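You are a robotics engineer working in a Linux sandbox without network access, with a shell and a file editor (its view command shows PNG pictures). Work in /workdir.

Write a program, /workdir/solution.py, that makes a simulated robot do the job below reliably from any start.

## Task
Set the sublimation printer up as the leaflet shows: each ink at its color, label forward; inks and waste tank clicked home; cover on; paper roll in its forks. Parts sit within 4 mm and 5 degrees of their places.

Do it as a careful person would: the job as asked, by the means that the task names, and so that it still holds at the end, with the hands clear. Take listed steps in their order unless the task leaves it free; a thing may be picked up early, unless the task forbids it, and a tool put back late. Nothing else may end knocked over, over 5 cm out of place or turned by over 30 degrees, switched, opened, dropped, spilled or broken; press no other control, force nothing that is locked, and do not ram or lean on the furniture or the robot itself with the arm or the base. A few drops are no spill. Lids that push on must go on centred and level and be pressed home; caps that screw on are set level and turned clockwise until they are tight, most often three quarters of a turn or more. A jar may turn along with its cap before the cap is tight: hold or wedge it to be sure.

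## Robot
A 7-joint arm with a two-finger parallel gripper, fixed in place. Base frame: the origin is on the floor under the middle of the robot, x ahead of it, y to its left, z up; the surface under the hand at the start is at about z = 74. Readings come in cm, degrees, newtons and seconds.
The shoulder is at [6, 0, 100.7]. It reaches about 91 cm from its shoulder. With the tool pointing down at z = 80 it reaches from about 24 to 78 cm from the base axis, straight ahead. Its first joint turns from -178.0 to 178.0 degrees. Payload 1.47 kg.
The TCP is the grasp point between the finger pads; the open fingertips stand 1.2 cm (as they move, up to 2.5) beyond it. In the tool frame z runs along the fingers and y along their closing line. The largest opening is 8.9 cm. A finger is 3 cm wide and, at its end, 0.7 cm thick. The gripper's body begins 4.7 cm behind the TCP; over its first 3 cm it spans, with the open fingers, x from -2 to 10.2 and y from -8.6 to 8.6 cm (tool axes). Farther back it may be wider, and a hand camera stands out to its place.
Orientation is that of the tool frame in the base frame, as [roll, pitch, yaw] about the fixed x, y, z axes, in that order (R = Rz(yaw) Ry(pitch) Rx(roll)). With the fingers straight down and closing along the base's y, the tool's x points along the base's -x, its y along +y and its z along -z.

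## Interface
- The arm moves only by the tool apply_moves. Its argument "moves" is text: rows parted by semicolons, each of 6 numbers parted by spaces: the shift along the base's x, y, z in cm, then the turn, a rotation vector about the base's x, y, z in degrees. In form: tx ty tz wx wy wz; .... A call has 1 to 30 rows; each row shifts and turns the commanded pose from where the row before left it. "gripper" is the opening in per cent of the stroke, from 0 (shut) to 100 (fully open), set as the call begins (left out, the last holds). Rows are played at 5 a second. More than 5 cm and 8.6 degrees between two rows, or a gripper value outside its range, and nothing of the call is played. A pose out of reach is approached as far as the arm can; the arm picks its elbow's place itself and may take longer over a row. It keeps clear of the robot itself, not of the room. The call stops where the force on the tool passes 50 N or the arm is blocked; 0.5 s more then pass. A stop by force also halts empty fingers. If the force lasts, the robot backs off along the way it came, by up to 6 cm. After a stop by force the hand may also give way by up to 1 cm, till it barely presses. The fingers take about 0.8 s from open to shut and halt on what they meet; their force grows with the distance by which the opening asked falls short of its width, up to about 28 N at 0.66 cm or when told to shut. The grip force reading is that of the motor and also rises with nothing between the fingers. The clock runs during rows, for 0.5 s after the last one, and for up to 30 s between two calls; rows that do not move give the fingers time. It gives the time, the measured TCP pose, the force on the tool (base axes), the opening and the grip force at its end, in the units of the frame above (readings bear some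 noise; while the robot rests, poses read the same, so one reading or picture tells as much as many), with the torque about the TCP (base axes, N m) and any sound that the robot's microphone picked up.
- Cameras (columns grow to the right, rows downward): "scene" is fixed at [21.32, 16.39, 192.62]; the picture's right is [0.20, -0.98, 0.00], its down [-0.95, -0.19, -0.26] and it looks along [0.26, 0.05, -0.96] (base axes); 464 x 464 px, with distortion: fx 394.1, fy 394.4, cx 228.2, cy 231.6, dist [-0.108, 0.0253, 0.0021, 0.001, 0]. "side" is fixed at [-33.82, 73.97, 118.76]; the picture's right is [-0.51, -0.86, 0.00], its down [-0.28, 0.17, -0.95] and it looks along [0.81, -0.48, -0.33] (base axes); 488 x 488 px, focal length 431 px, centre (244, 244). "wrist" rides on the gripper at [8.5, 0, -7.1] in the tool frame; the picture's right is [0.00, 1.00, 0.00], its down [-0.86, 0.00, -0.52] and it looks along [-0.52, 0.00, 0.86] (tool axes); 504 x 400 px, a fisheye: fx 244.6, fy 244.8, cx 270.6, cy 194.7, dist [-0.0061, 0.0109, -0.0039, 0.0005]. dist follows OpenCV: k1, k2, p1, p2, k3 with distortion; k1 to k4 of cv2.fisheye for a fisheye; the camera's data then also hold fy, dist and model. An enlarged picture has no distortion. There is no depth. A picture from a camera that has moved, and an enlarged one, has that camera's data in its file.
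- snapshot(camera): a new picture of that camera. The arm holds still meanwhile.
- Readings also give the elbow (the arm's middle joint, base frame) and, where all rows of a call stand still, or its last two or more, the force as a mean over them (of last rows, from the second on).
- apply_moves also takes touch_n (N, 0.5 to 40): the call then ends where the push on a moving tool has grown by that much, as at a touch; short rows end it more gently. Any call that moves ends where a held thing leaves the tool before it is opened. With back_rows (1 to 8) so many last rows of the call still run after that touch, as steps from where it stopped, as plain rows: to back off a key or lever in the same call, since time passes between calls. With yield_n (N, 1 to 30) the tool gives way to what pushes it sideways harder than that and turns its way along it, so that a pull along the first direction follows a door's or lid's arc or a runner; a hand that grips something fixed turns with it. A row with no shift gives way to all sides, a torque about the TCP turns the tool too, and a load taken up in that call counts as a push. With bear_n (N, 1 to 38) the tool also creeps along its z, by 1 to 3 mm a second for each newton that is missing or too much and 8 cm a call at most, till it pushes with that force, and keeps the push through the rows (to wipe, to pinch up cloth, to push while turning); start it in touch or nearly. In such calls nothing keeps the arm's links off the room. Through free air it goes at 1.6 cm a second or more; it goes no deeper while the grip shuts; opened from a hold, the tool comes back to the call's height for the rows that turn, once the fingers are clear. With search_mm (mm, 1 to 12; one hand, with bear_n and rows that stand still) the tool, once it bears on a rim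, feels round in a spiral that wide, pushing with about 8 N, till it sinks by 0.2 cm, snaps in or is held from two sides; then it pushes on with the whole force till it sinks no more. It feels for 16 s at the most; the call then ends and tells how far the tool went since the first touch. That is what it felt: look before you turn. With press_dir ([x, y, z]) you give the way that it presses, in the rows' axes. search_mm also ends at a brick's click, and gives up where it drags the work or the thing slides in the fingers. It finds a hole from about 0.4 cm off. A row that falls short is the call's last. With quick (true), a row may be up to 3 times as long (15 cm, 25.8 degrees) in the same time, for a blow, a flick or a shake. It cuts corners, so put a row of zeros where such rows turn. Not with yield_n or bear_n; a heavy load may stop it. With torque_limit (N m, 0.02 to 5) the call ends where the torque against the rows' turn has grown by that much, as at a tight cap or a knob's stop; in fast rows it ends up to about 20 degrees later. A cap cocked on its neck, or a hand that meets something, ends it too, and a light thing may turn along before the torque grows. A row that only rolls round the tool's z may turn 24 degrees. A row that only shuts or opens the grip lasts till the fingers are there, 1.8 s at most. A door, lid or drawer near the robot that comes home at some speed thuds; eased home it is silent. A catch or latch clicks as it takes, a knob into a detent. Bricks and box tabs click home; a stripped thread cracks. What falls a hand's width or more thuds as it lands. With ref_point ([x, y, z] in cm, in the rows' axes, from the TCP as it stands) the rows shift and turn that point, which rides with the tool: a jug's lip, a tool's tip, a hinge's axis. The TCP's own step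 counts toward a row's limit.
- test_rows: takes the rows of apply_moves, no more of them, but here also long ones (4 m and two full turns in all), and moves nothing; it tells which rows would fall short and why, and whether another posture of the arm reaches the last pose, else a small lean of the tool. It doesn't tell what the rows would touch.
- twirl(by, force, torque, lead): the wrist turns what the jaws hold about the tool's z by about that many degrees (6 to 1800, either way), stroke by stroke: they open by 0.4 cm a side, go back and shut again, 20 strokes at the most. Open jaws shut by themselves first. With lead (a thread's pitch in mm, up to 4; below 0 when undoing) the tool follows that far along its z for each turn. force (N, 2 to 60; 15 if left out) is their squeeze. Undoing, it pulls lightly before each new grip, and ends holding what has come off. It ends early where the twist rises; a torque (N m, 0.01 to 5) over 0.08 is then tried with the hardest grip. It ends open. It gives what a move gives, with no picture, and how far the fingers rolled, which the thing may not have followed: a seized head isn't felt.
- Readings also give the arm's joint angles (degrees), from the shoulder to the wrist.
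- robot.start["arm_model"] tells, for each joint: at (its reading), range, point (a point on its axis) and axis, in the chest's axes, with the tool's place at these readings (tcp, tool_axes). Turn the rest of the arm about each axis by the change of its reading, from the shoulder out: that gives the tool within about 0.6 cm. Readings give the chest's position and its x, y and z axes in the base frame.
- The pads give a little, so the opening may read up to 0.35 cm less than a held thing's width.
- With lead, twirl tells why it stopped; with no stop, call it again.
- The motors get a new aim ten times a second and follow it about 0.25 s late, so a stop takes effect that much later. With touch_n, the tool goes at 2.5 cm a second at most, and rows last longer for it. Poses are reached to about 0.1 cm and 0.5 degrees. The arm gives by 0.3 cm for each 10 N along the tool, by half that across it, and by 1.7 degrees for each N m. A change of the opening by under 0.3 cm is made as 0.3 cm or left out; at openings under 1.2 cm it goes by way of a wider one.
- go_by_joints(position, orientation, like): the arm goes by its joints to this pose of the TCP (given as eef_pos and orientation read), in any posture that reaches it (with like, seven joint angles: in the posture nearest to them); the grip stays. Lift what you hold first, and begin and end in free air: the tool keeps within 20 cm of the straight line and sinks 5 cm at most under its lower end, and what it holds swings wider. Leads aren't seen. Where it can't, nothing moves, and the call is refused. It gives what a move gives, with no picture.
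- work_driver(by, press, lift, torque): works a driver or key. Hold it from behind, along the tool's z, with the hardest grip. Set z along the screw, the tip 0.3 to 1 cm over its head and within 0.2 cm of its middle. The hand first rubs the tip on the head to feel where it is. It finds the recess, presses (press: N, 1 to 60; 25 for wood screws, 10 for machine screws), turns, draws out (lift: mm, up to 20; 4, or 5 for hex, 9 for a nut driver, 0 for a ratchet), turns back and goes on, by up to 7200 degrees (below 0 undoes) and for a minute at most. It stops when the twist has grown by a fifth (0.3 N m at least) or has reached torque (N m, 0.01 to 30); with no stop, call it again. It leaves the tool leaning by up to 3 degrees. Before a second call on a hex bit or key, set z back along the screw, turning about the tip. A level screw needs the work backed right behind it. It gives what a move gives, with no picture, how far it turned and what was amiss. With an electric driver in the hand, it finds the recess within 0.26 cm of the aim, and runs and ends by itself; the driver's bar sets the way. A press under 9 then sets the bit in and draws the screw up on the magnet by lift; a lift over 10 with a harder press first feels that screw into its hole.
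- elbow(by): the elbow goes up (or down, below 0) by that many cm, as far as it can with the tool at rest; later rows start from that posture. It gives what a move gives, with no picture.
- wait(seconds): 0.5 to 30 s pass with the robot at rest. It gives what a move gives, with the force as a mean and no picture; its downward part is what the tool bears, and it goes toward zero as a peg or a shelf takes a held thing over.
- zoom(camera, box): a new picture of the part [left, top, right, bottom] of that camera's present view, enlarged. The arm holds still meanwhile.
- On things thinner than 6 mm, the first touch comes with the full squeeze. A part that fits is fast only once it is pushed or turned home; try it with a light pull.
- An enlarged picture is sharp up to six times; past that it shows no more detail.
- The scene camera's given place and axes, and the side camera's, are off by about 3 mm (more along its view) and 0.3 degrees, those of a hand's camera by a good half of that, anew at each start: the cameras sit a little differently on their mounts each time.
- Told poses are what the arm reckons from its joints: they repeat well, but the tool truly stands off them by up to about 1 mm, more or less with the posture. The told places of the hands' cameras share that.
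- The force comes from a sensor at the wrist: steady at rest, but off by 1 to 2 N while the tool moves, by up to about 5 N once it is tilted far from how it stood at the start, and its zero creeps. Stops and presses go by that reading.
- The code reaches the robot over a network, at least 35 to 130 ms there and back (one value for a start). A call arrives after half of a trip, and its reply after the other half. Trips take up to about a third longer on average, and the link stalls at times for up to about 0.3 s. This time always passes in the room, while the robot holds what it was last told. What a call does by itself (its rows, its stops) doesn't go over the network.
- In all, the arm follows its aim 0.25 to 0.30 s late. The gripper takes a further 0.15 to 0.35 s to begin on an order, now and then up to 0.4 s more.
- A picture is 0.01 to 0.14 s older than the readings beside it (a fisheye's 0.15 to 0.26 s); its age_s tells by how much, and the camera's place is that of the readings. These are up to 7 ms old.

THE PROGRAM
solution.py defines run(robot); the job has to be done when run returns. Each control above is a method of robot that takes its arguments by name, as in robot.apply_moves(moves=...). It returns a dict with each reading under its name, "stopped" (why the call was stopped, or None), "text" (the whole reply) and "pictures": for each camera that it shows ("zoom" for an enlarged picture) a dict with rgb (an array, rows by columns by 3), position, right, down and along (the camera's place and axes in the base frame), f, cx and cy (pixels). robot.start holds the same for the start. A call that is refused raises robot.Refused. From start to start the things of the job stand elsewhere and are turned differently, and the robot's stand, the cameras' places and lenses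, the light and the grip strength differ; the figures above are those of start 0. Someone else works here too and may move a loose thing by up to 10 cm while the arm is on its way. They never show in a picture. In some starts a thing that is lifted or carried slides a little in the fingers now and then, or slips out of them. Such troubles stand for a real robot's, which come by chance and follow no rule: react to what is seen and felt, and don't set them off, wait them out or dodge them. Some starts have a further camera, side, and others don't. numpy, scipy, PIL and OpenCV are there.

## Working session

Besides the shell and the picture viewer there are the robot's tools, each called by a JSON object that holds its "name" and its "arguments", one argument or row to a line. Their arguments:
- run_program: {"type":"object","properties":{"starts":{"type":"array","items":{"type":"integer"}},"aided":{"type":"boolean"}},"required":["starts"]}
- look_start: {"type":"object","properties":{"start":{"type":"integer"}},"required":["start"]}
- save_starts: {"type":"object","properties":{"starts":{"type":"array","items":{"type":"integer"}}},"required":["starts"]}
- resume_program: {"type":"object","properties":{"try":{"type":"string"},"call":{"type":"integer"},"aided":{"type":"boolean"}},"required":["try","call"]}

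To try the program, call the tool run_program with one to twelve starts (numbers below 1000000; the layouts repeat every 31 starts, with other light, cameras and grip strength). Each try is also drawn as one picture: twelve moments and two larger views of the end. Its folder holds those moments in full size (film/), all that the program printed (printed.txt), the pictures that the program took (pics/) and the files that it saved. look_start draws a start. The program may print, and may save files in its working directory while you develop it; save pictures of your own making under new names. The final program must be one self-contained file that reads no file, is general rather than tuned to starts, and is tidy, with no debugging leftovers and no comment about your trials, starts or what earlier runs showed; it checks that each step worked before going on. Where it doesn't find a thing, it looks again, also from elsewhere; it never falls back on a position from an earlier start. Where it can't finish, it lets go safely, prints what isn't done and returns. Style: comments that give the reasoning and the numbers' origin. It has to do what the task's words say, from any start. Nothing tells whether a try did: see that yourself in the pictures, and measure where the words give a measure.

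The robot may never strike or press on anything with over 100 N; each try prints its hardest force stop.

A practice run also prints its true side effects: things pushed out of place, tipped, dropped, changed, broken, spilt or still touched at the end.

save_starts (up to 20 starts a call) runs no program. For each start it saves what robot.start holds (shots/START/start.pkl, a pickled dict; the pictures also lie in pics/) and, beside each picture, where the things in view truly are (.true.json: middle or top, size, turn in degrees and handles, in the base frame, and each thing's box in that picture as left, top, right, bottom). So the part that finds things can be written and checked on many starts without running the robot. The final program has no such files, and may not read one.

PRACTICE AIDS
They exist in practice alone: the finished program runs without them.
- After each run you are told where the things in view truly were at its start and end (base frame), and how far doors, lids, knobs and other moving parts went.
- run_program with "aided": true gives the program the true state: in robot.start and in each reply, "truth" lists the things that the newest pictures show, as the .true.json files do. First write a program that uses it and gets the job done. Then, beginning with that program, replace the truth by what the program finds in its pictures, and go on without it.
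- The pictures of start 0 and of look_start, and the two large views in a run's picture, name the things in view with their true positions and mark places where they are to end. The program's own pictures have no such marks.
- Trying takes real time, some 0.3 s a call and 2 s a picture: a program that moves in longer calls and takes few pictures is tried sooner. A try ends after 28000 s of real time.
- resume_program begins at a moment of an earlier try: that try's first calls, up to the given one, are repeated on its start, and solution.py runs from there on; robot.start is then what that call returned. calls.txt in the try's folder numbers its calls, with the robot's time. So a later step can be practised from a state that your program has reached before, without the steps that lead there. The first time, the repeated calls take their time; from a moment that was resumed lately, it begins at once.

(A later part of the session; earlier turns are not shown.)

```bash
cd /workdir; ls; wc -l src/*.py; cat tools/build.sh; cat src/00_header.py src/10_geometry.py src/20_arm.py
```

```text
__pycache__
pics
runs
shots
solution.py
src
start0
tools
    14 src/00_header.py
   123 src/10_geometry.py
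   141 src/20_arm.py
   103 src/30_shapes.py
   270 src/40_vision.py
   184 src/50_things.py
   227 src/60_robot.py
   231 src/70_plans.py
   422 src/80_scene.py
   269 src/90_job.py
  1984 total
#!/bin/bash
cd /workdir
cat src/[0-9]*.py | python -c "import sys;print(sys.stdin.read().rstrip())" > solution.py
[ "$1" = final ] || cat tools/trace.py >> solution.py
[ "$1" = sab ] && cat tools/sabotage.py >> solution.py
python -m py_compile solution.py && wc -l solution.py
"""Set up the sublimation printer in the leaflet's order: inks, cover, waste tank, paper roll.

Seeing: there is no depth, so each thing is found by its colour and then measured by fitting the
edges of its known shape to enlarged pictures, first from overhead and then with the hand's camera.

Planning: the inks lie on their sides and must end upright, label forward. One slanted grasp does
that where the arm can reach it; otherwise the part is first laid on the printer's top, turned so
that a second grasp can. Every grasp and path is checked against boxes round the things in the room.

Working: each step begins with a close look at the part and does the one thing that it needs next,
so the same look also checks the step before. Parts are lowered by touch, and inks and tank are
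pressed till they click. After any trouble the bench is looked over anew and the step is repeated.
"""

import copy
import functools
import itertools
from types import SimpleNamespace

import cv2
import numpy as np
from scipy.optimize import least_squares
from scipy.spatial import ConvexHull
from scipy.spatial.transform import Rotation

# ----------------------------------------------------------------------------
# Geometry. Lengths are cm, angles degrees, poses 4 x 4 matrices.
# ----------------------------------------------------------------------------

X, Y, Z = np.eye(3)


def pose(rotation=None, position=(0, 0, 0)):
    m = np.eye(4)
    m[:3, 3] = position
    if rotation is not None:
        m[:3, :3] = rotation
    return m


def shift(x, y=None, z=None):
    return pose(None, x if y is None else (x, y, z))


def turn(axis, degrees):
    return pose(cv2.Rodrigues(np.radians(degrees) * np.asarray(axis, float))[0])


def nudge(v):
    """The pose of a shift v[:3] and a rotation vector v[3:]."""
    return shift(v[:3]) @ turn(v[3:], 1.0)


def inverse(m):
    return pose(m[:3, :3].T, -m[:3, :3].T @ m[:3, 3])


def apply(m, points):
    """Points through one pose, or through each of a stack of poses."""
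    points = np.asarray(points, float)
    if m.ndim == 2:
        return points @ m[:3, :3].T + m[:3, 3]
    return points @ m[:, :3, :3].transpose(0, 2, 1) + m[:, None, :3, 3]


def difference(a, b):
    """The shift and the rotation vector, in outer axes, that take pose a to pose b."""
    rotation = Rotation.from_matrix(b[:3, :3] @ a[:3, :3].T).as_rotvec(degrees=True)
    return np.r_[b[:3, 3] - a[:3, 3], rotation]


def length(v):
    return np.linalg.norm(v, axis=-1)


def unit(v):
    v = np.asarray(v, float)
    return v / np.maximum(length(v), 1e-9)[..., None]


def axes_from(z, y):
    """The rotation whose z is given and whose y comes nearest to the given one."""
    z = unit(z)
    x = unit(np.cross(y, z))
    return np.c_[x, np.cross(z, x), z]


def grid(*values):
    return np.array(list(itertools.product(*values)), float)


class Box:
    """A box given by its ranges along the axes of a frame."""

    def __init__(self, xs, ys, zs, frame=np.eye(4)):
        ranges = np.sort(np.array([xs, ys, zs], float), axis=1)
        self.half = (ranges[:, 1] - ranges[:, 0]) / 2
        self.frame = frame @ shift(ranges.mean(axis=1))

    def at(self, frame, grown=0.0):
        return Box(*[(-h, h) for h in self.half + grown], frame @ self.frame)

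    def surface(self, spacing):
        """Points on all faces, corners included."""
        points = grid(*[np.linspace(-h, h, int(np.ceil(2 * h / spacing)) + 1) for h in self.half])
        return apply(self.frame, points[(np.abs(points) > self.half - 1e-6).any(axis=1)])

    def distance(self, points):
        """Signed distance of points from the box."""
        out = np.abs(apply(inverse(self.frame), points)) - self.half
        return length(np.maximum(out, 0)) + np.minimum(out.max(axis=-1), 0)

    def hides(self, eye, points):
        """Whether the box stands between the eye and each point."""
        local = inverse(self.frame)
        start = apply(local, eye)
        ray = apply(local, points) - start
        ray = np.where(np.abs(ray) < 1e-9, 1e-9, ray)
        a, b = (-self.half - start) / ray, (self.half - start) / ray
        enter, leave = np.minimum(a, b).max(axis=-1), np.maximum(a, b).min(axis=-1)
        return (enter < leave) & (enter < 1) & (leave > 0)


def gaps(points, radii, boxes):
    """For each set of balls (sets, balls, 3), its smallest gap to any of the boxes."""
    least = np.full(len(points), 99.0)
    if not len(points):
        return least
    middle = points.mean(axis=1)
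    reach = (length(points - middle[:, None]) + radii).max(axis=1)
    for box in boxes:
        near = box.distance(middle) - reach < np.minimum(least, 6.0)
        if near.any():
            least[near] = np.minimum(least[near], (box.distance(points[near]) - radii).min(axis=1))
    return least


# ----------------------------------------------------------------------------
# The hand's shape and the arm's kinematics.
# ----------------------------------------------------------------------------

FULL_OPENING = 8.89


def fingertip(opening):
    """How far the fingertips stand beyond the TCP.

    The fingers ride on links 5.5 cm long, which gives the data sheet's 1.2 cm
    when open and 2.5 cm at most.
    """
    return np.sqrt(5.5 ** 2 - (opening / 2 - 0.9) ** 2) - 3.0


def hand_boxes(opening):
    """The hand in the tool frame, measured from pictures of it: fingers first, then the rest."""
    tip, inner = fingertip(opening), opening / 2
    boxes = []
    for s in (1, -1):
        boxes += [Box((-1.6, 1.6), (s * inner, s * (inner + 0.7)), (tip - 4.0, tip)),
                  Box((-0.9, 0.9), (s * inner, s * (inner + 1.35)), (tip - 4.0, tip - 0.8))]
    for s in (1, -1):
        boxes += [Box((-1.5, 1.5), (s * (inner - 0.1), s * (inner + 1.7)), (-5.0, tip - 4.0)),
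                  Box((-0.7, 0.7), (s * inner, s * (inner + 3.0)), (-8.5, tip - 4.7)),
                  Box((-0.7, 0.7), (s * inner, s * (5.6 + 0.34 * opening)), (-8.5, tip - 6.0))]
    return boxes + [Box((-2.3, 2.7), (-5, 5), (-8, -4.7)), Box((-3.1, 3.1), (-5, 5), (-11.5, -8)),
                    Box((-3.7, 3.7), (-4.6, 4.6), (-15, -11.5)), Box((-5.6, -3), (-2, 2), (-12.2, -7.8))]


def hand_balls(opening, spacing=2.1):
    """The hand as balls (centres, radii): its boxes' surfaces, the camera on its stalk, the flange."""
    points = np.vstack([box.surface(spacing) for box in hand_boxes(opening)])
    balls = np.array([[9.2, 0, -8.2, 1.9], [7.0, 0, -9.9, 1.0], [5.0, 0, -11.3, 1.2], [0, -4.7, -16.6, 1.4],
                      [0, 0, -16.5, 4.2], [0, 0, -20, 4.6], [0, 0, -24, 4.8], [0, 0, -27, 4.8]])
    return np.vstack([points, balls[:, :3]]), np.r_[np.zeros(len(points)), balls[:, 3]]


def hand_gaps(tools, openings, obstacles, needed):
    """The hand's gap to the obstacles at each tool pose; once it is under needed it isn't refined."""
    least = np.full(len(tools), 99.0)
    for spacing, count in ((99, 32), (99, None), (2.1, None)):  # the fingers' corners, all corners, all over
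        for opening in openings:
            centres, radii = hand_balls(opening, spacing)
            left = np.flatnonzero(least >= needed)
            for some in np.array_split(left, len(left) // 300 + 1):  # in lots, to spare memory
                found = gaps(apply(tools[some], centres[:count]), radii[:count], obstacles)
                least[some] = np.minimum(least[some], found)
    return least


def tool_pose(reading):
    rotation = Rotation.from_euler("xyz", reading["orientation"], degrees=True).as_matrix()
    return pose(rotation, reading["eef_pos"])


class Arm:
    """Forward and inverse kinematics for many postures at once, from the robot's own arm model."""

    LINK_RADII = np.array([7.0, 8.0, 7.0, 7.0, 7.0, 7.5, 5.0])  # from pictures of the arm, rounded up

    def __init__(self, start):
        model = start["arm_model"]
        chest = pose(np.array(start["chest axes"]).T, start["chest position"])
        self.zero = np.array(model["at"], float)
        self.points = apply(chest, model["point"])
        self.axes = unit(np.array(model["axis"]) @ chest[:3, :3].T)
        self.tool = tool_pose(start)
        self.shoulder = self.points[1]
        # Room is left at each joint's ends for the small moves that follow a plan.
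        self.limits = np.array(model["range"], float) + [7, -7]
        self.limits[3, 0] = 33  # the elbow is straight at 23 degrees
        self.limits[4], self.limits[5, 0] = (-140, 140), 6  # the wrist is never turned inside out

    def forward(self, q):
        """Tool poses, and a point and the axis of each joint, for postures q (n, 7)."""
        q = np.atleast_2d(q)
        frame = np.tile(np.eye(4), (len(q), 1, 1))
        points, axes = np.empty((2, len(q), 7, 3))
        for i, (point, axis) in enumerate(zip(self.points, self.axes)):
            points[:, i] = frame[:, :3, :3] @ point + frame[:, :3, 3]
            axes[:, i] = frame[:, :3, :3] @ axis
            k = np.cross(np.eye(3), axis)
            angle = np.radians(q[:, i] - self.zero[i])[:, None, None]
            joint = np.tile(np.eye(4), (len(q), 1, 1))
            joint[:, :3, :3] += np.sin(angle) * k + (1 - np.cos(angle)) * (k @ k)
            joint[:, :3, 3] = point - joint[:, :3, :3] @ point
            frame = frame @ joint
        return frame @ self.tool, points, axes

    def links(self, points):
        """Centres of the balls that stand for the upper arm, the elbow, the forearm and the wrist."""
        shoulder, elbow, wrist, flange = points[:, 1], points[:, 3], points[:, 5], points[:, 6]
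        forearm = [elbow + t * (wrist - elbow) for t in (0, 0.25, 0.5, 0.75, 1)]
        return np.stack([(shoulder + elbow) / 2] + forearm + [flange], axis=1)

    def strain(self, q):
        """A cost for nearing joint limits, swinging the elbow out sideways, and folding the hand in."""
        room = np.minimum(q - self.limits[:, 0], self.limits[:, 1] - q)
        return ((np.maximum(1 - room / 22, 0) ** 2).sum(axis=-1) + (q[..., 2] / 70) ** 2
                + (np.maximum(q[..., 3] - 130, 0) / 25) ** 2)

    def reach(self, goals, q, rounds=30, relax=True):
        """Damped least squares from postures q to the goals; gives postures and which got there."""
        q = np.array(q, float)
        for step in range(rounds):
            tool, points, axes = self.forward(q)
            spin = Rotation.from_matrix(goals[:, :3, :3] @ tool[:, :3, :3].transpose(0, 2, 1)).as_rotvec()
            error = np.c_[(goals[:, :3, 3] - tool[:, :3, 3]) / 30, spin]  # 30 cm count as one radian
            jac = np.concatenate([np.cross(axes, tool[:, None, :3, 3] - points) / 30, axes], axis=2)
            low, high = q - self.limits[:, 0], self.limits[:, 1] - q
            mobility = np.where(np.minimum(low, high) < 0.5, 0.03, 1.0)[:, :, None]
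            wish = np.zeros_like(q)
            if relax and step < rounds - 6:
                wish = np.radians(0.4 * (np.maximum(22 - low, 0) - np.maximum(22 - high, 0)))
                wish[:, 2] -= np.radians(0.08 * q[:, 2])
            rest = error - np.einsum("nj,njk->nk", wish, jac)
            gram = jac.transpose(0, 2, 1) @ (mobility * jac) + 3e-4 * np.eye(6)
            move = np.degrees(wish + (mobility * jac @ np.linalg.solve(gram, rest[:, :, None]))[:, :, 0])
            move *= 25 / np.maximum(np.abs(move).max(axis=1, keepdims=True), 25)
            q = np.clip(q + move, self.limits[:, 0], self.limits[:, 1])
        return q, length(error) < 0.003

    def postures(self, goals):
        """Elbow-up postures for each goal, from seeds all round the wrist: (goal's index, posture)."""
        goals = np.asarray(goals)
        wrist = goals[:, :3, 3] - 24.7 * goals[:, :3, 2] - self.shoulder  # 24.7 cm: TCP to the wrist's plane
        index = np.repeat(np.flatnonzero(length(wrist) < 72.5), 9)  # 64.9 cm of arm and 7.6 of wrist offset
        if not len(index):
            return index, np.zeros((0, 7))
        q = np.tile([0.0, 15, 0, 90, 0, 80, 0], (len(index), 1))
        q[:, 0] = np.degrees(np.arctan2(wrist[index, 1], wrist[index, 0]))
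        q[:, [4, 6]] = np.tile(grid((-70, 0, 70), (-125, 0, 125)), (len(index) // 9, 1))
        q, reached = self.reach(goals[index], q)
        reached &= (self.forward(q)[1][:, 3, 2] > self.shoulder[2] - 6) & (np.abs(q[:, 2]) < 100)
        index, q = index[reached], q[reached]
        _, first = np.unique(np.c_[index, np.round(q[:, [4, 6]] / 40)], axis=0, return_index=True)
        return index[first], q[first]
```

```bash
cd /workdir; cat src/80_scene.py
```

```text
# ----------------------------------------------------------------------------
# Knowing where things are.
# ----------------------------------------------------------------------------

FOUND, SURE = 0.45, 0.65  # a match scores 0.7 to 0.95 on the thing itself, and up to 0.5 on a shadow
LEVEL = (0.5, 0.5, 0.05, 0.3, 0.3, 5)  # how a thing that stands on a known surface may differ from a guess
LOOSE = (0.5, 0.5, 0.6, 4, 4, 5)  # and one whose support isn't known
# The directions from which the hand's camera may look at a thing.
DOME = np.array([Z] + [apply(turn(Z, a) @ turn(Y, t), Z) for t in (20, 36, 52) for a in range(0, 360, 30)])
# Where it looks for a lost part: all round the printer and on its top.
LOOKOUTS = [(-9, 17), (9, 17), (-25, 8), (-25, -10), (25, 8), (25, -10), (-9, -18), (9, -18), (-8, -2), (8, -2),
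            (-38, 8), (-38, -12), (-35, 23), (38, 8), (38, -12), (35, 23)]
# Till the printer is found the hand stays above the tallest thing near by, which is its forks at 15.6 cm.
UNKNOWN_BENCH = Box((-200, 200), (-200, 200), (0, BENCH_HEIGHT + 19))


def spread_out(where, reach, step, yaws, centre):
    """Batches of poses near a pose: shifted on a level grid, and one batch for each turn about the centre."""
    steps = grid(*[np.arange(-reach, reach + 0.01, step)] * 2, [0])
    return [np.array([shift(centre + s) @ turn(Z, yaw) @ shift(-centre) @ where for s in steps]) for yaw in yaws]


def slid_grasp(view, kind, grasp, width, taken_at):
    """The tool's pose in a held thing's frame, if the view shows that this has changed; else None.

    The pads fix all but a slide along them, which gravity drives, and a turn between them.
    """
    pivot = view.tool @ shift(0, 0, fingertip(width) - 1.0)
    rest = inverse(pivot) @ view.tool @ inverse(grasp)
    downs = -np.array([taken_at[2, :3], view.tool[2, :3]])  # in the tool's axes, as it was taken and now
    slides = grid(np.arange(-2, 2.1, 0.2), [0], np.arange(-2, 2.1, 0.2))
    slides = slides[(slides @ downs.T).max(axis=1) > 0.65 * length(slides) - 0.25]
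    slides = slides[np.argsort(length(slides))]
    slides = np.roll(slides, len(slides) // 2, axis=0)  # no slide in the middle, as rate_edges wants
    expected = max(view.rate_edges(kind.shape, (pivot @ rest)[None], 0.1)[1].sum(), 30)

    def rate(changes, slack):
        """Each edge point that is met counts for a change, each that is missed against it, and so does its size."""
        met, in_sight = view.rate_edges(kind.shape, pivot @ np.array([nudge(v) for v in changes]) @ rest, slack)
        return (met - 0.35) * in_sight.sum() / expected - 0.04 * length(changes[:, :3]) - 0.006 * length(changes[:, 3:])

    def best_change(angles):
        starts, fits = [], []
        for angle in angles:
            changes = np.c_[slides, np.tile([0, angle, 0], (len(slides), 1))]
            scores = rate(changes, 0.1)
            starts.append((scores.max(), changes[scores.argmax()]))
        for start in [np.zeros(6)] + [change for _, change in sorted(starts, key=lambda pair: -pair[0])[:5]]:
            v, share = fit(kind.shape, [view], lambda v, _: inverse(view.camera) @ pivot @ nudge(start + v) @ rest,
                           (0.5, 0.05, 0.5, 0.5, 1.2, 0.5), (0.2, 0.12, 0.08))
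            fits.append((start + v, share))
        return max(fits, key=lambda pair: rate(pair[0][None], 0.05)[0])

    change, share = best_change((-1, 0, 1))
    if share < 0.75:  # a small turn looks much like a slide, so it is only considered where no slide fits well
        change, share = best_change(range(-30, 31, 3))
    moved = length(apply(nudge(change) @ rest, kind.surface) - apply(rest, kind.surface)).max()
    # So near the lens the measure is good to about 3 mm; a smaller change isn't believed.
    return inverse(pivot @ nudge(change) @ rest) @ view.tool if share > 0.4 and moved > 0.38 else None


class Scene:
    """The printer and the parts, as last seen."""

    def __init__(self, driver):
        self.driver = driver
        self.printer = None
        self.measured = False  # the printer's pose is good to a millimetre, and the slots' colours are read
        self.parts = job_parts()
        self.cradle = Part("cradle", CRADLE)
        self.first_views = self.last_views = []  # from overhead
        self.first_places = []  # where the loose things lay in the first of these

    def others(self, but):
        return [thing for thing in self.parts + [self.cradle] if thing is not but and thing.pose is not None]

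    def obstacles(self, but=None):
        fixed = [box.at(self.printer) for box in PRINTER_BOXES + KEEP_OUT]
        return fixed + [box for thing in self.others(but) for box in thing.boxes()]

    def airspace(self, but=None):
        """The obstacles for a long move, which also stays above anything that may lie on the bench unseen."""
        return self.obstacles(but) + [Box((-46, 52), (-24, 23), (0, 4.5), self.printer)]

    def blinds(self, but=None):
        """What may hide a thing; shrunk a little, so that what lies on it isn't taken for hidden."""
        fixed = PRINTER_BOXES[2:] if but is PRINTER else PRINTER_BOXES
        loose = [box for thing in self.others(but) for box in thing.boxes(-0.2)]
        return [box.at(self.printer, -0.1) for box in fixed] + loose

    def park(self):
        """Draw the arm in, high up and to the side where it hides least of the bench from overhead."""
        driver = self.driver
        camera = camera_pose(driver.cameras["scene"])
        if self.printer is None:
            obstacles = [UNKNOWN_BENCH]
            middle = camera[:3, 3] + camera[:3, 2] * (BENCH_HEIGHT - camera[2, 3]) / camera[2, 2]
            points = middle + grid(np.arange(-40, 41, 8), np.arange(-40, 41, 8), [4])
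            points = points[length((points - driver.arm.shoulder)[:, :2]) > 28]
        else:
            obstacles = self.airspace()
            points = apply(self.printer, grid(np.arange(-45, 51, 6), np.arange(-22, 23, 5.5), [2]))
        q = np.array([[a, *DRAWN_IN, np.clip(driver.joints[6], -150, 150)] for a in range(-130, 111, 10)], float)
        tools, joints, _ = driver.arm.forward(q)
        balls = np.concatenate([driver.arm.links(joints), apply(tools, [(0, 0, 0), (0, 0, -12)])], axis=1)
        off_ray = length(np.cross(balls[:, :, None] - camera[:3, 3], unit(points - camera[:3, 3])))
        cost = 12 * (off_ray < 9).any(axis=1).mean(axis=1) + driver.effort(q)
        room = driver.clearance(q, obstacles, driver.opening, None)
        driver.travel_to_any(q[room > 3][np.argsort(cost[room > 3])], obstacles)

    def look(self, points, distance, prices=0.0, but=None):
        """Take the hand's camera to where it sees the points; prices are those of the dome's directions."""
        blinds, tools, costs = self.blinds(but), [], []
        for way, price in zip(DOME, prices + np.zeros(len(DOME))):
            eye = points.mean(axis=0) + distance * way
            if np.isfinite(price):
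                price += 4 * np.any([box.hides(eye, points) for box in blinds], axis=0).mean()
                for spin in range(0, 360, 45):
                    # Aimed 8 degrees low, so that the target shows above the fingers.
                    camera = pose(axes_from(-way, X), eye) @ turn(Z, spin) @ turn(X, -8)
                    tools.append(camera @ inverse(self.driver.mount))
                    costs.append(price)
        self.driver.go_to_any(np.array(tools), costs, self.airspace())
        return self.driver.zoom("wrist", points.mean(axis=0) + 1.35 * (points - points.mean(axis=0)))

    # -- the printer

    def match_printer(self, view, batches, slack):
        """The best (score, pose) of the printer, which stands level, from guesses that are slack cm off."""
        def adjust(guess):
            return refit(PRINTER.shape, [view], guess, (1, 1, 0.05, 0.05, 0.05, 3),
                         reaches=slack * np.array([2, 1.3, 0.8, 0.5]))
        return best_match(view, PRINTER.shape, PRINTER.look, batches, adjust, slack)

    def find_printer(self):
        """Find the printer by its dark ink bay from overhead, or else with the hand's camera; then measure it."""
        driver, self.printer = self.driver, None
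        places = grid(np.arange(-30, 100, 0.7), np.arange(-90, 90, 0.7), [BENCH_HEIGHT])
        places = places[np.abs(length((places - driver.arm.shoulder)[:, :2]) - 52) < 30]
        for bearing in (None, 0, 40, -40, 80, -80):
            if bearing is None:
                self.park()
                view = driver.zoom("scene")
            else:
                driver.travel(np.array([bearing, *DRAWN_IN[:4], 45, 0.0]), [UNKNOWN_BENCH])
                view = driver.zoom("wrist")
            score, found = self.match_printer(view, guesses(view, PRINTER, PRINTER.look, PRINTER.rests, places), 0.6)
            if score > 0.55:
                self.printer = found
                self.measure_printer()
                self.measured = True
                return
        raise Trouble("the printer isn't to be seen")

    def measure_printer(self):
        """Fit the printer and the hand camera's seat together, from three sides."""
        driver = self.driver
        driver.mount_error = np.eye(4)
        views, sightings = [], []
        for x, side in ((-8, (-0.5, -0.3)), (0, (0, -0.6)), (8, (0.5, -0.3))):
            corners = grid((x - 8, x + 8), (-10, 3), [DECK])
            prices = 4 * length((DOME @ self.printer[:3, :3])[:, :2] - side)
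            view = self.look(apply(self.printer, corners), 26, prices).behind(self.blinds(PRINTER))
            batches = spread_out(self.printer, 1.5, 0.3, (-1, 0, 1), self.printer[:3, 3])
            score, found = self.match_printer(view, batches, 0.25)
            if score < FOUND:
                raise Trouble("the printer isn't where it seemed to be")
            self.printer = found
            alone, _ = refit(PRINTER.shape, [view], found, np.ones(6), found @ shift(0, 0, DECK))
            views.append(view)
            sightings.append((view, corners, apply(inverse(view.camera) @ alone, corners)))

        def place(v, view):
            return inverse(view.tool @ nudge(v[:6]) @ inverse(view.tool) @ view.camera) @ self.printer @ nudge(v[6:])

        def misses(v):
            """In standard deviations; each view places its corners to about 1 mm."""
            return np.concatenate([v / spread] + [(apply(place(v, view), corners) - seen).ravel() / 0.1
                                                  for view, corners, seen in sightings])

        # The spreads: the camera's seat as the data sheet gives it; the printer stands level.
        spread = np.array([0.17] * 6 + [0.5, 0.5, 0.3, 0.05, 0.05, 1])
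        # The printer's lines lie 2 mm apart, so the views must first agree roughly, or the wrong ones are paired.
        rough = least_squares(misses, np.zeros(12)).x
        fine, share = fit(PRINTER.shape, views, lambda v, view: place(rough + v, view), spread, (0.2, 0.12, 0.08))
        if share < 0.6:
            raise Trouble("the views of the printer don't agree")
        driver.mount_error, self.printer = nudge((rough + fine)[:6]), self.printer @ nudge((rough + fine)[6:])
        self.read_slots(views)

    def read_slots(self, views):
        """Give each ink the slot whose label has its colour."""
        shades = np.zeros((4, 4))
        for view, (slot, x), (ink, colour) in itertools.product(views, enumerate(SLOT_XS), enumerate(INK_COLOURS)):
            label = apply(self.printer, grid(x + np.linspace(-0.8, 0.8, 5), np.linspace(-10.6, -9.4, 5), [DECK]))
            if colour != "black" and view.sees(label).all():  # black gets the slot that is left
                shades[ink, slot] += view.values(view.mark(colour), label).mean()
        slots = max(itertools.permutations(range(4)), key=lambda order: shades[range(4), order].sum())
        if shades[range(4), slots][1:].min() < 0.15:
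            raise Trouble("the slots' colours can't be read")
        for part in self.parts:
            if part.kind is INK:
                part.home = shift(SLOT_XS[slots[INK_COLOURS.index(part.look.colour)]], ROW_Y, RIM - SLOT_DEPTH)
        # From left to right, so that the hand always has empty slots under it.
        self.parts[:4] = sorted(self.parts[:4], key=lambda part: part.home[0, 3])

    # -- the parts

    def match(self, part, view, batches, spread, earlier=()):
        """The best (score, pose) of a part among the guesses; earlier views help to fix its depth."""
        view = view.behind(self.blinds(part))

        def adjust(guess):
            return refit(part.kind.shape, [view] + [old.behind(self.blinds(part)) for old in earlier], guess, spread)
        return best_match(view, part.kind.shape, part.look, batches, adjust)

    def confirm(self, part, view, earlier=()):
        """Fit a part near where it is thought to be; gives whether it is there."""
        yaws = (-2, 0, 2) if part.kind.yaw_step < 6 else (-6, 0, 6)
        middle = apply(part.pose, part.kind.middle)
        starts = [part.pose]
        if part.kind is INK and part.look.colour == "black" and not part.facing_known and part.pose[2, 2] < 0.5:
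            starts.append(part.pose @ shift(0, 0, INK.top) @ turn(X, 180))  # from afar its two ends look alike
        fits = []
        for start in starts:
            batches = spread_out(start, 0.75, 0.25, yaws, middle)
            if part.level:  # worth a little more, as it takes less to explain
                score, found = self.match(part, view, batches, LEVEL, earlier)
                fits.append((score + 0.12, score, found, True))
            else:
                batches += [shift(0, 0, rise) @ poses for rise in (-0.8, -0.4, 0.4) for poses in batches]
            score, found = self.match(part, view, batches, LOOSE, earlier)
            fits.append((score, score, found, False))
        fits = [entry for entry in fits if entry[1] > FOUND]
        if fits:
            *_, found, part.level = max(fits, key=lambda entry: entry[0])
            part.put(found)
        return bool(fits)

    def ways_to_lie(self, part, anyhow):
        """Sets of (rests, grid of places, spread) for a loose thing, the likeliest first; None for its seat."""
        kind = part.kind
        places = grid(np.arange(-45, 54, 0.35), np.arange(-23, 33, 0.35), [0])
        under = (np.abs(places[:, :2]) < (18, 11.5)).all(axis=1)
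        over_bay = places[PRINTER_BOXES[1].distance(places + RIM * Z) < 3]
        bench, deck = apply(self.printer, places[~under]), apply(self.printer, places[under] + DECK * Z)
        rim, caps = (apply(self.printer, over_bay + height * Z) for height in (RIM, RIM + INK.top - SLOT_DEPTH))
        on_cradle = [shift(0, 0, 0.9) @ kind.rests[0]] if kind is ROLL else []
        yield [(kind.rests[:1] + on_cradle, bench, LEVEL)]
        if part.handled:
            yield [(kind.rests[1:], bench, LEVEL), (kind.rests, deck, LEVEL), (kind.rests, rim, LEVEL),
                   (kind.rests[:1], caps, LOOSE), (None, None, LOOSE)]
            yield [(kind.slants, deck, LOOSE), (kind.slants, bench, LOOSE)]
        elif anyhow:
            yield [(kind.rests[1:], bench, LEVEL)]

    def mistaken(self, part, where, view):
        """Whether the patch of colour that tells a dropped thing is really something else, such as a slot's label."""
        points = apply(where, 0.4 * np.array(part.look.middle) + 0.6 * part.look.marked[:, :3])
        beyond = points + 6 * unit(points - view.eye)
        if any(box.hides(view.eye, beyond).mean() > 0.5 for thing in self.others(part)
               if thing.look.colour == part.look.colour and thing.kind is INK for box in thing.boxes()):
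            return True  # the black ink, taken for the cover's handle
        if any(length(points.mean(axis=0) - place) < 7 for place in self.first_places):
            return False  # it or its like may have lain here from the start
        for first, last in zip(self.first_views, self.last_views):  # what belongs to the room looks as it did
            if (first.sees(points) & last.sees(points)).all():
                change = np.abs(first.values(first.log, points) - last.values(last.log, points))
                return np.mean(change.max(axis=1) > 0.2) < 0.5  # the arm's shadow makes less of a difference
        return False

    def possible(self, part, where, seated, view):
        """Not off the bench or inside another thing, not twice disproved from near by, and not mistaken."""
        kind = part.kind
        solids = [box.at(self.printer, -0.3) for box in KEEP_OUT + PRINTER_BOXES * (not seated)]
        solids += [box for thing in self.others(part) if {kind, thing.kind} not in ({ROLL, CRADLE}, {COVER, INK})
                   for box in thing.boxes(-0.2)]
        points = apply(where, kind.middle + 0.6 * (kind.surface - kind.middle))
        below = apply(inverse(self.printer) @ where, kind.middle) * [1, 1, 0] - Z
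        # The roll is as light as the printer, and the seated cover's handle as dark as the bay under it.
        doubtful = part.handled and kind is not ROLL and not (seated and kind is COVER)
        return (BENCH.distance(below) < -0.5 and gaps(points[None], 0.0, solids)[0] > 0
                and len(part.misses_at(where)) < 2 and not (doubtful and self.mistaken(part, where, view)))

    def candidates(self, part, view, rests, places, spread):
        """Fitted (score, pose) of a part that lies on the places; with no places, in its seat or any free slot."""
        kind, seated = part.kind, places is None
        if seated:
            homes = [other.home for other in self.parts if other.kind is kind and not other.done]
            batches = [spread_out(self.printer @ shift(0, 0, rise) @ home, 0.5, 0.25, [0], np.zeros(3))[0]
                       for home in homes for rise in np.arange(0, part.entry, 0.6)]
        else:
            mark = apply(kind.rests[0], part.look.middle)[2] * Z
            places = places[view.behind(self.blinds(part)).sees(places + mark)]
            batches = guesses(view, kind, part.look, rests, places) if len(places) and rests else []
        batches = [poses for poses in batches if self.possible(part, poses[len(poses) // 2], seated, view)]
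        matches = [self.match(part, view, batches, spread)]
        score, found = matches[0]
        if 0.25 < score < 0.8:  # the colour may have led to the right place but not to the right yaw
            batches = spread_out(found, 0.75, 0.25, (-14, -7, 7, 14), apply(found, part.look.middle))
            matches.append(self.match(part, view, batches, spread))
        return [match for match in matches if match[0] > FOUND and self.possible(part, match[1], seated, view)]

    def recognise(self, part, views, anyhow=False):
        """Search views for a part whose place isn't known: the best (score, pose, whether it lies level)."""
        best = (0.0, None, True)
        for ways in self.ways_to_lie(part, anyhow):
            for view, (rests, places, spread) in itertools.product(views, ways):
                for score, found in self.candidates(part, view, rests, places, spread):
                    score -= 0.1 * (spread is LOOSE and places is not None)  # one view says little of its height
                    if score > best[0]:
                        best = score, found, spread is LEVEL and part.kind is not ROLL
            if best[0] >= SURE:
                break
        return best

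    def survey(self):
        """Look over the bench from overhead, in six enlarged pictures, for all loose things."""
        driver = self.driver
        self.park()
        driver.scene_error = np.eye(4)
        view = driver.zoom("scene", apply(self.printer, grid((-20, 20), (-13, 13), [DECK])))
        batches = spread_out(self.printer, 1.5, 0.3, [0], self.printer[:3, 3])
        score, found = self.match_printer(view.behind(self.blinds(PRINTER)), batches, 0.3)
        if score < FOUND:
            self.measured = False
            raise Trouble("the printer isn't where it was")
        driver.scene_error = self.printer @ inverse(found)  # the overhead camera is off by up to 1 cm at the bench
        ring = np.array([(21 * np.cos(a), 17 * np.sin(a), 2) for a in np.arange(12) * np.pi / 6])
        middles = grid((-32, 0, 32), (-11, 11), [0])
        views = [driver.zoom("scene", apply(self.printer, ring + middle)) for middle in middles]
        self.first_views, self.last_views = self.first_views or views, views
        # The black things come last, when the others can no longer be mistaken for them.
        loose = sorted((thing for thing in self.parts + [self.cradle] if not thing.done),
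                       key=lambda thing: (thing.look.colour == "black", thing.kind is INK))
        for thing in loose:
            if thing.pose is not None:
                points = apply(thing.pose, thing.kind.surface)
                view = max(views, key=lambda view: view.behind(self.blinds(thing)).sees(points).mean())
                known, level = thing.pose, thing.level  # kept if they hold, as the hand's camera saw it better
                thing.pose, thing.level = known if self.confirm(thing, view) else None, level
        for thing in sorted(loose, key=lambda thing: thing.handled):
            if thing.pose is None:
                score, found, level = self.recognise(thing, views)
                if score >= SURE or not thing.misses:  # once misled, leave a faint match to the hand's camera
                    thing.find(found, level)
        self.first_places = self.first_places or [thing.last_place for thing in self.others(None)]
        for view in views:
            view.cache.clear()
        roll = self.parts[-1].pose
        if self.cradle.pose is None and roll is not None and roll[2, 3] < self.printer[2, 3] + 5:
            self.cradle.pose = shift(0, 0, self.printer[2, 3] - roll[2, 3]) @ roll  # hidden under the roll

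    def search(self, part):
        """Find a part that has got lost: from overhead, then with the hand's camera, from its last place outward."""
        self.survey()
        if part.pose is not None:
            return
        lookouts, best = LOOKOUTS, (0.0, None, True)
        if part.last_place is not None:
            last = apply(inverse(self.printer), part.last_place)[:2]
            lookouts = sorted([last, *LOOKOUTS], key=lambda place: length(place - last))
        for x, y in lookouts:
            height = DECK + 2 if abs(x) < 18 and abs(y) < 11.5 else 1
            try:
                view = self.look(apply(self.printer, grid((x - 9, x + 9), (y - 5, y + 5), [height])), 34)
            except NoWay:
                continue
            best = max(best, self.recognise(part, [view], part.setbacks > 0), key=lambda match: match[0])
            if best[0] >= SURE:
                break
        part.find(*best[1:])
        if part.pose is None:
            part.misses = []  # a place may have been ruled out wrongly
            raise Trouble("it isn't to be seen")

    def read_label(self, part, view):
        """Tell an ink's front from its back by the narrow side in view: black print on white, or blank case."""
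        eye = apply(inverse(part.pose), view.eye)
        side = np.sign(eye[1])
        zone = apply(part.pose, grid(np.linspace(-0.75, 0.75, 11), [2.5 * side], np.linspace(2.6, 5.2, 19)))
        zone = zone[view.behind(self.blinds(part)).sees(zone)]
        if (abs(eye[1]) - 2.5) / length(eye) < 0.22 or len(zone) < 70:
            return
        # The print spans 0.8 to 1.2 in logarithms, the blank side under 0.2; anything between is left open.
        contrast = np.ptp(np.percentile(view.values(view.log, zone).min(axis=1), (6, 90)))
        if not 0.25 < contrast < 0.6:
            part.facing_known = True
            if (contrast > 0.4) != (side < 0):
                part.pose = part.pose @ turn(Z, 180)

    def inspect(self, part):
        """Look at a part from near by, from another side than any that showed too little, and measure it."""
        points = apply(part.pose, part.kind.surface)
        points = points[points[:, 2] > points[:, 2].max() - 3.5]  # the rest may be in the printer
        prices = 2 * np.abs(DOME[:, 2] - 0.85)  # a slant shows heights too
        unread = part.kind is INK and not part.facing_known
        if unread:
            sideways = np.abs(DOME @ part.pose[:3, 1])
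            prices = np.where(sideways > 0.4, 3 * np.maximum(0.55 - sideways, 0), 6.0)
            points = np.vstack([points, apply(part.pose, grid((-0.5, 0.5), (-2.6, 2.6), np.linspace(3, 5, 6)))])
        for way in part.misses_at(part.pose):
            prices = prices + 3 * (DOME @ way > 0.87)
        view = self.look(points, 21 + np.ptp(part.kind.surface, axis=0).max() / 2.2, prices, part)
        middle = apply(part.pose, part.kind.middle)
        if not self.confirm(part, view):
            part.misses.append((middle, unit(view.eye - middle)))
            part.pose = None
            raise Trouble("it isn't where it was")
        if unread:
            self.read_label(part, view)
            if not part.facing_known:
                part.misses.append((middle, unit(view.eye - middle)))
                raise Unsure("its label can't be read from here")
        return view

    def offset(self, part):
        """How a part differs from its home: shift (printer's axes) and angle, symmetries allowed for."""
        local = inverse(self.printer @ part.home) @ part.pose
        flips = (0,) if part.kind is INK else (0, 180)
        angle = min(length(difference(turn(Z, flip), local)[3:]) for flip in flips)
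        return apply(local, part.kind.middle) - part.kind.middle, angle
```

```bash
cd /workdir; cat src/90_job.py
```

```text
# ----------------------------------------------------------------------------
# The job.
# ----------------------------------------------------------------------------

STEPS = 100  # an untroubled job takes about 25
SETBACKS = 10  # a part is given up after so many steps that failed
# The spiral finds a hole from 0.4 cm off. Failing that, a part is tried again at these offsets across the
# fingers' closing line; along that line the pads fix it.
TRIES = (0, 0, 0.6, -0.6)
FAILURES = (Trouble, ValueError, IndexError)  # a fit that breaks down on an odd picture is a failed step too


class Job:
    def __init__(self, robot):
        self.driver = Driver(robot)
        self.scene = Scene(self.driver)
        self.planner = Planner(self.driver)
        self.held = None  # the part in the fingers, how it is held and where it was taken

    def hold(self, grasp):
        """Note the tool's pose in the held part's frame."""
        self.held.grasp = grasp
        self.driver.load = apply(inverse(grasp), self.held.part.kind.surface)

    def let_go(self, where):
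        """Open the fingers a little, and note where the part is left (None: it has to be looked for)."""
        driver, held = self.driver, self.held
        self.held = driver.load = None
        held.part.last_place = driver.tool[:3, 3]
        held.part.put(where)
        driver.set_opening(max(driver.opening, held.width) + RELEASE_OPENING)

    def check_grip(self):
        if abs(self.driver.opening - self.held.width) > 0.45:
            raise Trouble("it isn't in the fingers")

    def rise(self, least=0.0):
        """Go straight up till the hand and its load are clear of everything."""
        driver = self.driver
        obstacles = self.scene.airspace(self.held and self.held.part)
        heights = least + np.arange(0, 13, 2)
        tools = np.array([shift(0, 0, h) @ driver.tool for h in heights])
        room = hand_gaps(tools, [driver.opening], obstacles, 2.2)
        if self.held:
            room = np.minimum(room, gaps(apply(tools, driver.load), 0.0, obstacles))
        best = np.argmax(np.minimum(room, 2.2))
        if heights[best]:
            driver.glide(tools[best], step=1.5)

    def take(self, part, view):
        """Plan, go over the part, look once more, take it and lift it; gives the goal it was taken for."""
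        driver, scene = self.driver, self.scene
        plans = self.planner.transfer(part, scene.printer, scene.obstacles(part))
        if not plans:
            raise Trouble("there is no way to bring it home")
        driver.set_opening(plans[0].width + SPARE_OPENING)
        plan = plans[driver.travel_to_any([plan.hover for plan in plans], scene.airspace())]
        driver.set_opening(plan.width + SPARE_OPENING)
        planned = part.pose
        points = apply(planned, part.kind.middle + 1.3 * (part.kind.surface - part.kind.middle))
        if not scene.confirm(part, driver.zoom("wrist", points), [view]):
            raise Trouble("it has been moved")
        start = part.pose @ inverse(planned) @ plan.start
        if hand_gaps(start[None], [plan.width, driver.opening], scene.obstacles(part), -0.15)[0] < -0.15:
            raise Trouble("it doesn't lie as planned")
        driver.settle_at(shift(0, 0, driver.tool[2, 3] - start[2, 3]) @ start)
        if driver.glide(start, touch_n=TOUCH):
            self.planner.blocked.append(start)
            raise Trouble("the hand met something on its way down")
        driver.settle_at(start)
        driver.set_opening(0)
        self.held = SimpleNamespace(part=part, width=plan.width, start=start, hover=plan.hover)
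        self.hold(inverse(part.pose) @ start)
        part.handled, part.misses = True, []
        self.check_grip()
        driver.rows(np.array([0, 0, 1.5, 0, 0, 0]), step=0.5)
        self.rise(4)
        self.check_grip()
        return plan.goal

    def look_in_hand(self):
        """Measure how the held part sits; gives whether it has slid."""
        held = self.held
        self.check_grip()
        kind = held.part.kind
        where = self.driver.tool @ inverse(held.grasp)
        view = self.driver.zoom("wrist", apply(where, kind.middle + 1.3 * (kind.surface - kind.middle)))
        grasp = slid_grasp(view, kind, held.grasp, held.width, held.start)
        if grasp is not None:
            self.hold(grasp)
        return grasp is not None

    def carry(self, goals):
        """Bring the held part over one of the goals; gives the plan."""
        held = self.held
        plans = self.planner.placings(held.part.kind, held.grasp, held.width, goals, self.scene.obstacles(held.part))
        if not plans:
            raise Trouble("it can't be set down the way it is held")
        return plans[self.driver.travel_to_any([plan.above for plan in plans], self.scene.airspace(held.part))]

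    def lower(self, plan, end):
        """Lower the held part towards the tool pose at which it would be home; gives whether it got in."""
        driver, entry = self.driver, plan.goal.entry
        driver.settle_at(shift(0, 0, entry + 1.4) @ end)
        # Where it is to rest on something, aim lower, so that the touch ends the move.
        driver.glide(shift(0, 0, plan.drop or -0.8) @ end, touch_n=TOUCH, step=0.25)
        # A part that clicks is caught by its slot once it is 1 cm in; the others must reach their seat.
        enough = end[2, 3] + max(plan.drop + 0.55, entry - 1.0 if self.held.part.clicks else 0)
        self.check_grip()
        while entry and driver.tool[2, 3] > enough:  # it bears on a rim
            sunk = driver.feel_in()
            self.check_grip()
            if sunk < 0.4:
                return False
        return True

    def set_down(self, goals):
        """Carry the held part to one of the goals, lower it till it bears or is deep enough, and let go."""
        driver, held, part = self.driver, self.held, self.held.part
        plan = self.carry(goals)
        for across in TRIES:
            if self.look_in_hand():
                plan = self.carry(goals)
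            goal = plan.goal
            end = goal.pose @ held.grasp
            if self.lower(plan, shift(across * np.cross(Z, end[:3, 1])) @ end):
                break
            driver.rows(np.array([0, 0, end[2, 3] + goal.entry + 2.5 - driver.tool[2, 3], 0, 0, 0]), step=1.0)
        else:
            raise Trouble("it doesn't go in")
        height = driver.tool[2, 3] - end[2, 3]
        if plan.drop and height < plan.drop - 0.1:  # lower down the fingers have no room to open
            driver.rows(np.array([0, 0, plan.drop - height, 0, 0, 0]), step=0.3)
        self.let_go(shift(0, 0, max(height, plan.drop) if plan.drop else 0) @ goal.pose)
        part.level = not goal.entry
        part.felt_home = bool(goal.entry) and not part.clicks
        if goal.entry:
            part.seatings += 1
            part.facing_known = False  # an ink's label is read once more in the slot, before it is pressed
        self.rise(3)

    def put_back(self):
        """Set the held part down where it was taken, by the way it came."""
        driver, held = self.driver, self.held
        driver.travel(held.hover, self.scene.airspace(held.part))
        driver.settle_at(shift(0, 0, driver.tool[2, 3] - held.start[2, 3]) @ held.start)
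        driver.glide(shift(0, 0, -0.5) @ held.start, touch_n=TOUCH, step=0.4)
        self.let_go(held.part.pose)
        self.rise(3)

    def press(self, part):
        """Push a part down with the shut fingertips, in short steps, till its catch clicks."""
        driver, scene = self.driver, self.scene
        top = scene.printer @ part.home @ shift(0, 0, part.kind.top)
        proud = scene.offset(part)[0][2]
        turns = grid(range(0, 360, 30), (0, 10, -10, 20, -20))
        ends = np.array([top @ turn(Z, yaw) @ turn(X, 180 + tilt) @ shift(0, 0, -fingertip(0)) for yaw, tilt in turns])
        good = hand_gaps(ends, [0], scene.obstacles(part), 0.25) >= 0.25
        driver.set_opening(0)
        ends, tilts = ends[good], np.abs(turns[good, 1])
        end = ends[driver.go_to_any(shift(0, 0, proud + 3.5) @ ends, tilts / 15, scene.airspace())]
        driver.settle_at(shift(0, 0, proud + 1.0) @ end)
        unloaded = driver.force
        driver.glide(end, touch_n=TOUCH, step=0.3)
        for _ in range(25):
            force = driver.force - unloaded
            # Catches take up to 35 N, and the robot stops at 50. A step of 0.1 cm adds 3.3 N at most.
            if driver.heard_click() or force[2] > 40:
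                break
            if driver.tool[2, 3] < end[2, 3] - 0.8:
                part.put(None)
                raise Trouble("there is nothing under the fingers")
            # The loaded arm bends and drags the part sideways, which would jam it; so give way to that.
            driver.rows(np.r_[0.035 * force[:2], -np.clip((43 - force[2]) / 33, 0.1, 0.4), 0, 0, 0], step=0.25)
        height = driver.tool[2, 3] - end[2, 3]
        part.done = driver.heard_click() and height < 0.5
        part.felt_home = part.done or height < 0.1  # with no click, it must also be seen to be home
        part.put(scene.printer @ part.home @ shift(0, 0, 0 if part.felt_home else height))
        driver.rows(np.array([0, 0, 2.0 + 0.07 * max(force[2], 0), 0, 0, 0]), step=1.0)  # the arm gave 0.7 mm a newton
        self.rise(1)

    def advance(self, part):
        """Look at a part and do the next thing that it needs."""
        scene = self.scene
        if part.pose is None:
            scene.search(part)
        self.driver.set_opening(FULL_OPENING)
        view = scene.inspect(part)
        miss, angle = scene.offset(part)
        # The task allows 4 mm and 5 degrees. A catch holds its part closer than that. For the loose parts 0.7 mm
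        # are kept for what the camera may be off, and a cover with one end on the bay's frame leans by 3.3 degrees.
        # If such a part is felt home again and again and still looks off, the camera is trusted less.
        leeway = np.clip(0.7 + 0.3 * part.seatings, 1, 1.6)
        aside, turned = (0.8, 8) if part.clicks else (0.33 * leeway, 2.5 * leeway)
        in_line = length(miss[:2]) < aside and angle < turned
        part.done = part.felt_home = part.felt_home and in_line and miss[2] < 0.5  # depth is better felt than seen
        if part.done:
            return
        if part.clicks and in_line and miss[2] < part.entry - 0.4:
            self.press(part)
        else:
            goal = self.take(part, view)
            self.set_down(home_goals(part, scene.printer) if goal.entry else [goal])

    def recover(self):
        """After trouble: get clear, and put what is still held back where it lay."""
        driver, held = self.driver, self.held
        driver.call("wait", seconds=0.5)
        if held and abs(driver.opening - held.width) > 0.45:
            self.let_go(None)
        if self.scene.printer is not None:
            self.rise()
        if self.held:
            self.put_back()

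    def next_part(self):
        """The part to work on: any ink while one is missing, then the others in the leaflet's order."""
        left = [part for part in self.scene.parts if not part.done]
        inks = [part for part in left if part.kind is INK]
        return min(inks or left[:1], key=lambda part: part.setbacks // 3, default=None)

    def work(self):
        """Advance one part after another; at first, and after trouble, look over the whole bench."""
        scene, upset, checked = self.scene, True, False
        for _ in range(STEPS):
            part = self.next_part()
            if part is None and not checked:  # the cover lies loose, and the arm has passed it since
                part, checked = scene.parts[4], True
                part.done, part.seatings = False, 3  # it has passed once, so only a plain miss counts
            if part is None or part.setbacks >= SETBACKS:
                break
            try:
                if upset:
                    self.recover()
                    if not scene.measured:
                        scene.find_printer()
                    scene.survey()
                    upset = False
                else:
                    self.advance(part)
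                    for other in scene.parts if part.done else ():  # this part may have been in their way
                        other.setbacks //= 2
            except FAILURES as trouble:
                print(f"{part.name}: {trouble}")
                part.setbacks += 1
                upset = not isinstance(trouble, Unsure)

    def leave(self):
        """End with empty hands, clear of everything."""
        for step in (self.recover, self.lay_down, self.scene.park):
            try:
                step()
            except FAILURES as trouble:
                print(f"Leaving: {trouble}")

    def lay_down(self):
        """The last resort for a part that is still held: lower it till it bears, and open."""
        if self.held:
            self.driver.rows(np.array([0, 0, -30.0, 0, 0, 0]), touch_n=TOUCH)
            self.let_go(None)
            self.rise(5)


def run(robot):
    job = Job(robot)
    job.work()
    job.leave()
    missing = [part.name for part in job.scene.parts if not part.done]
    print("Not done: " + ", ".join(missing) if missing else "The printer is set up.")
```

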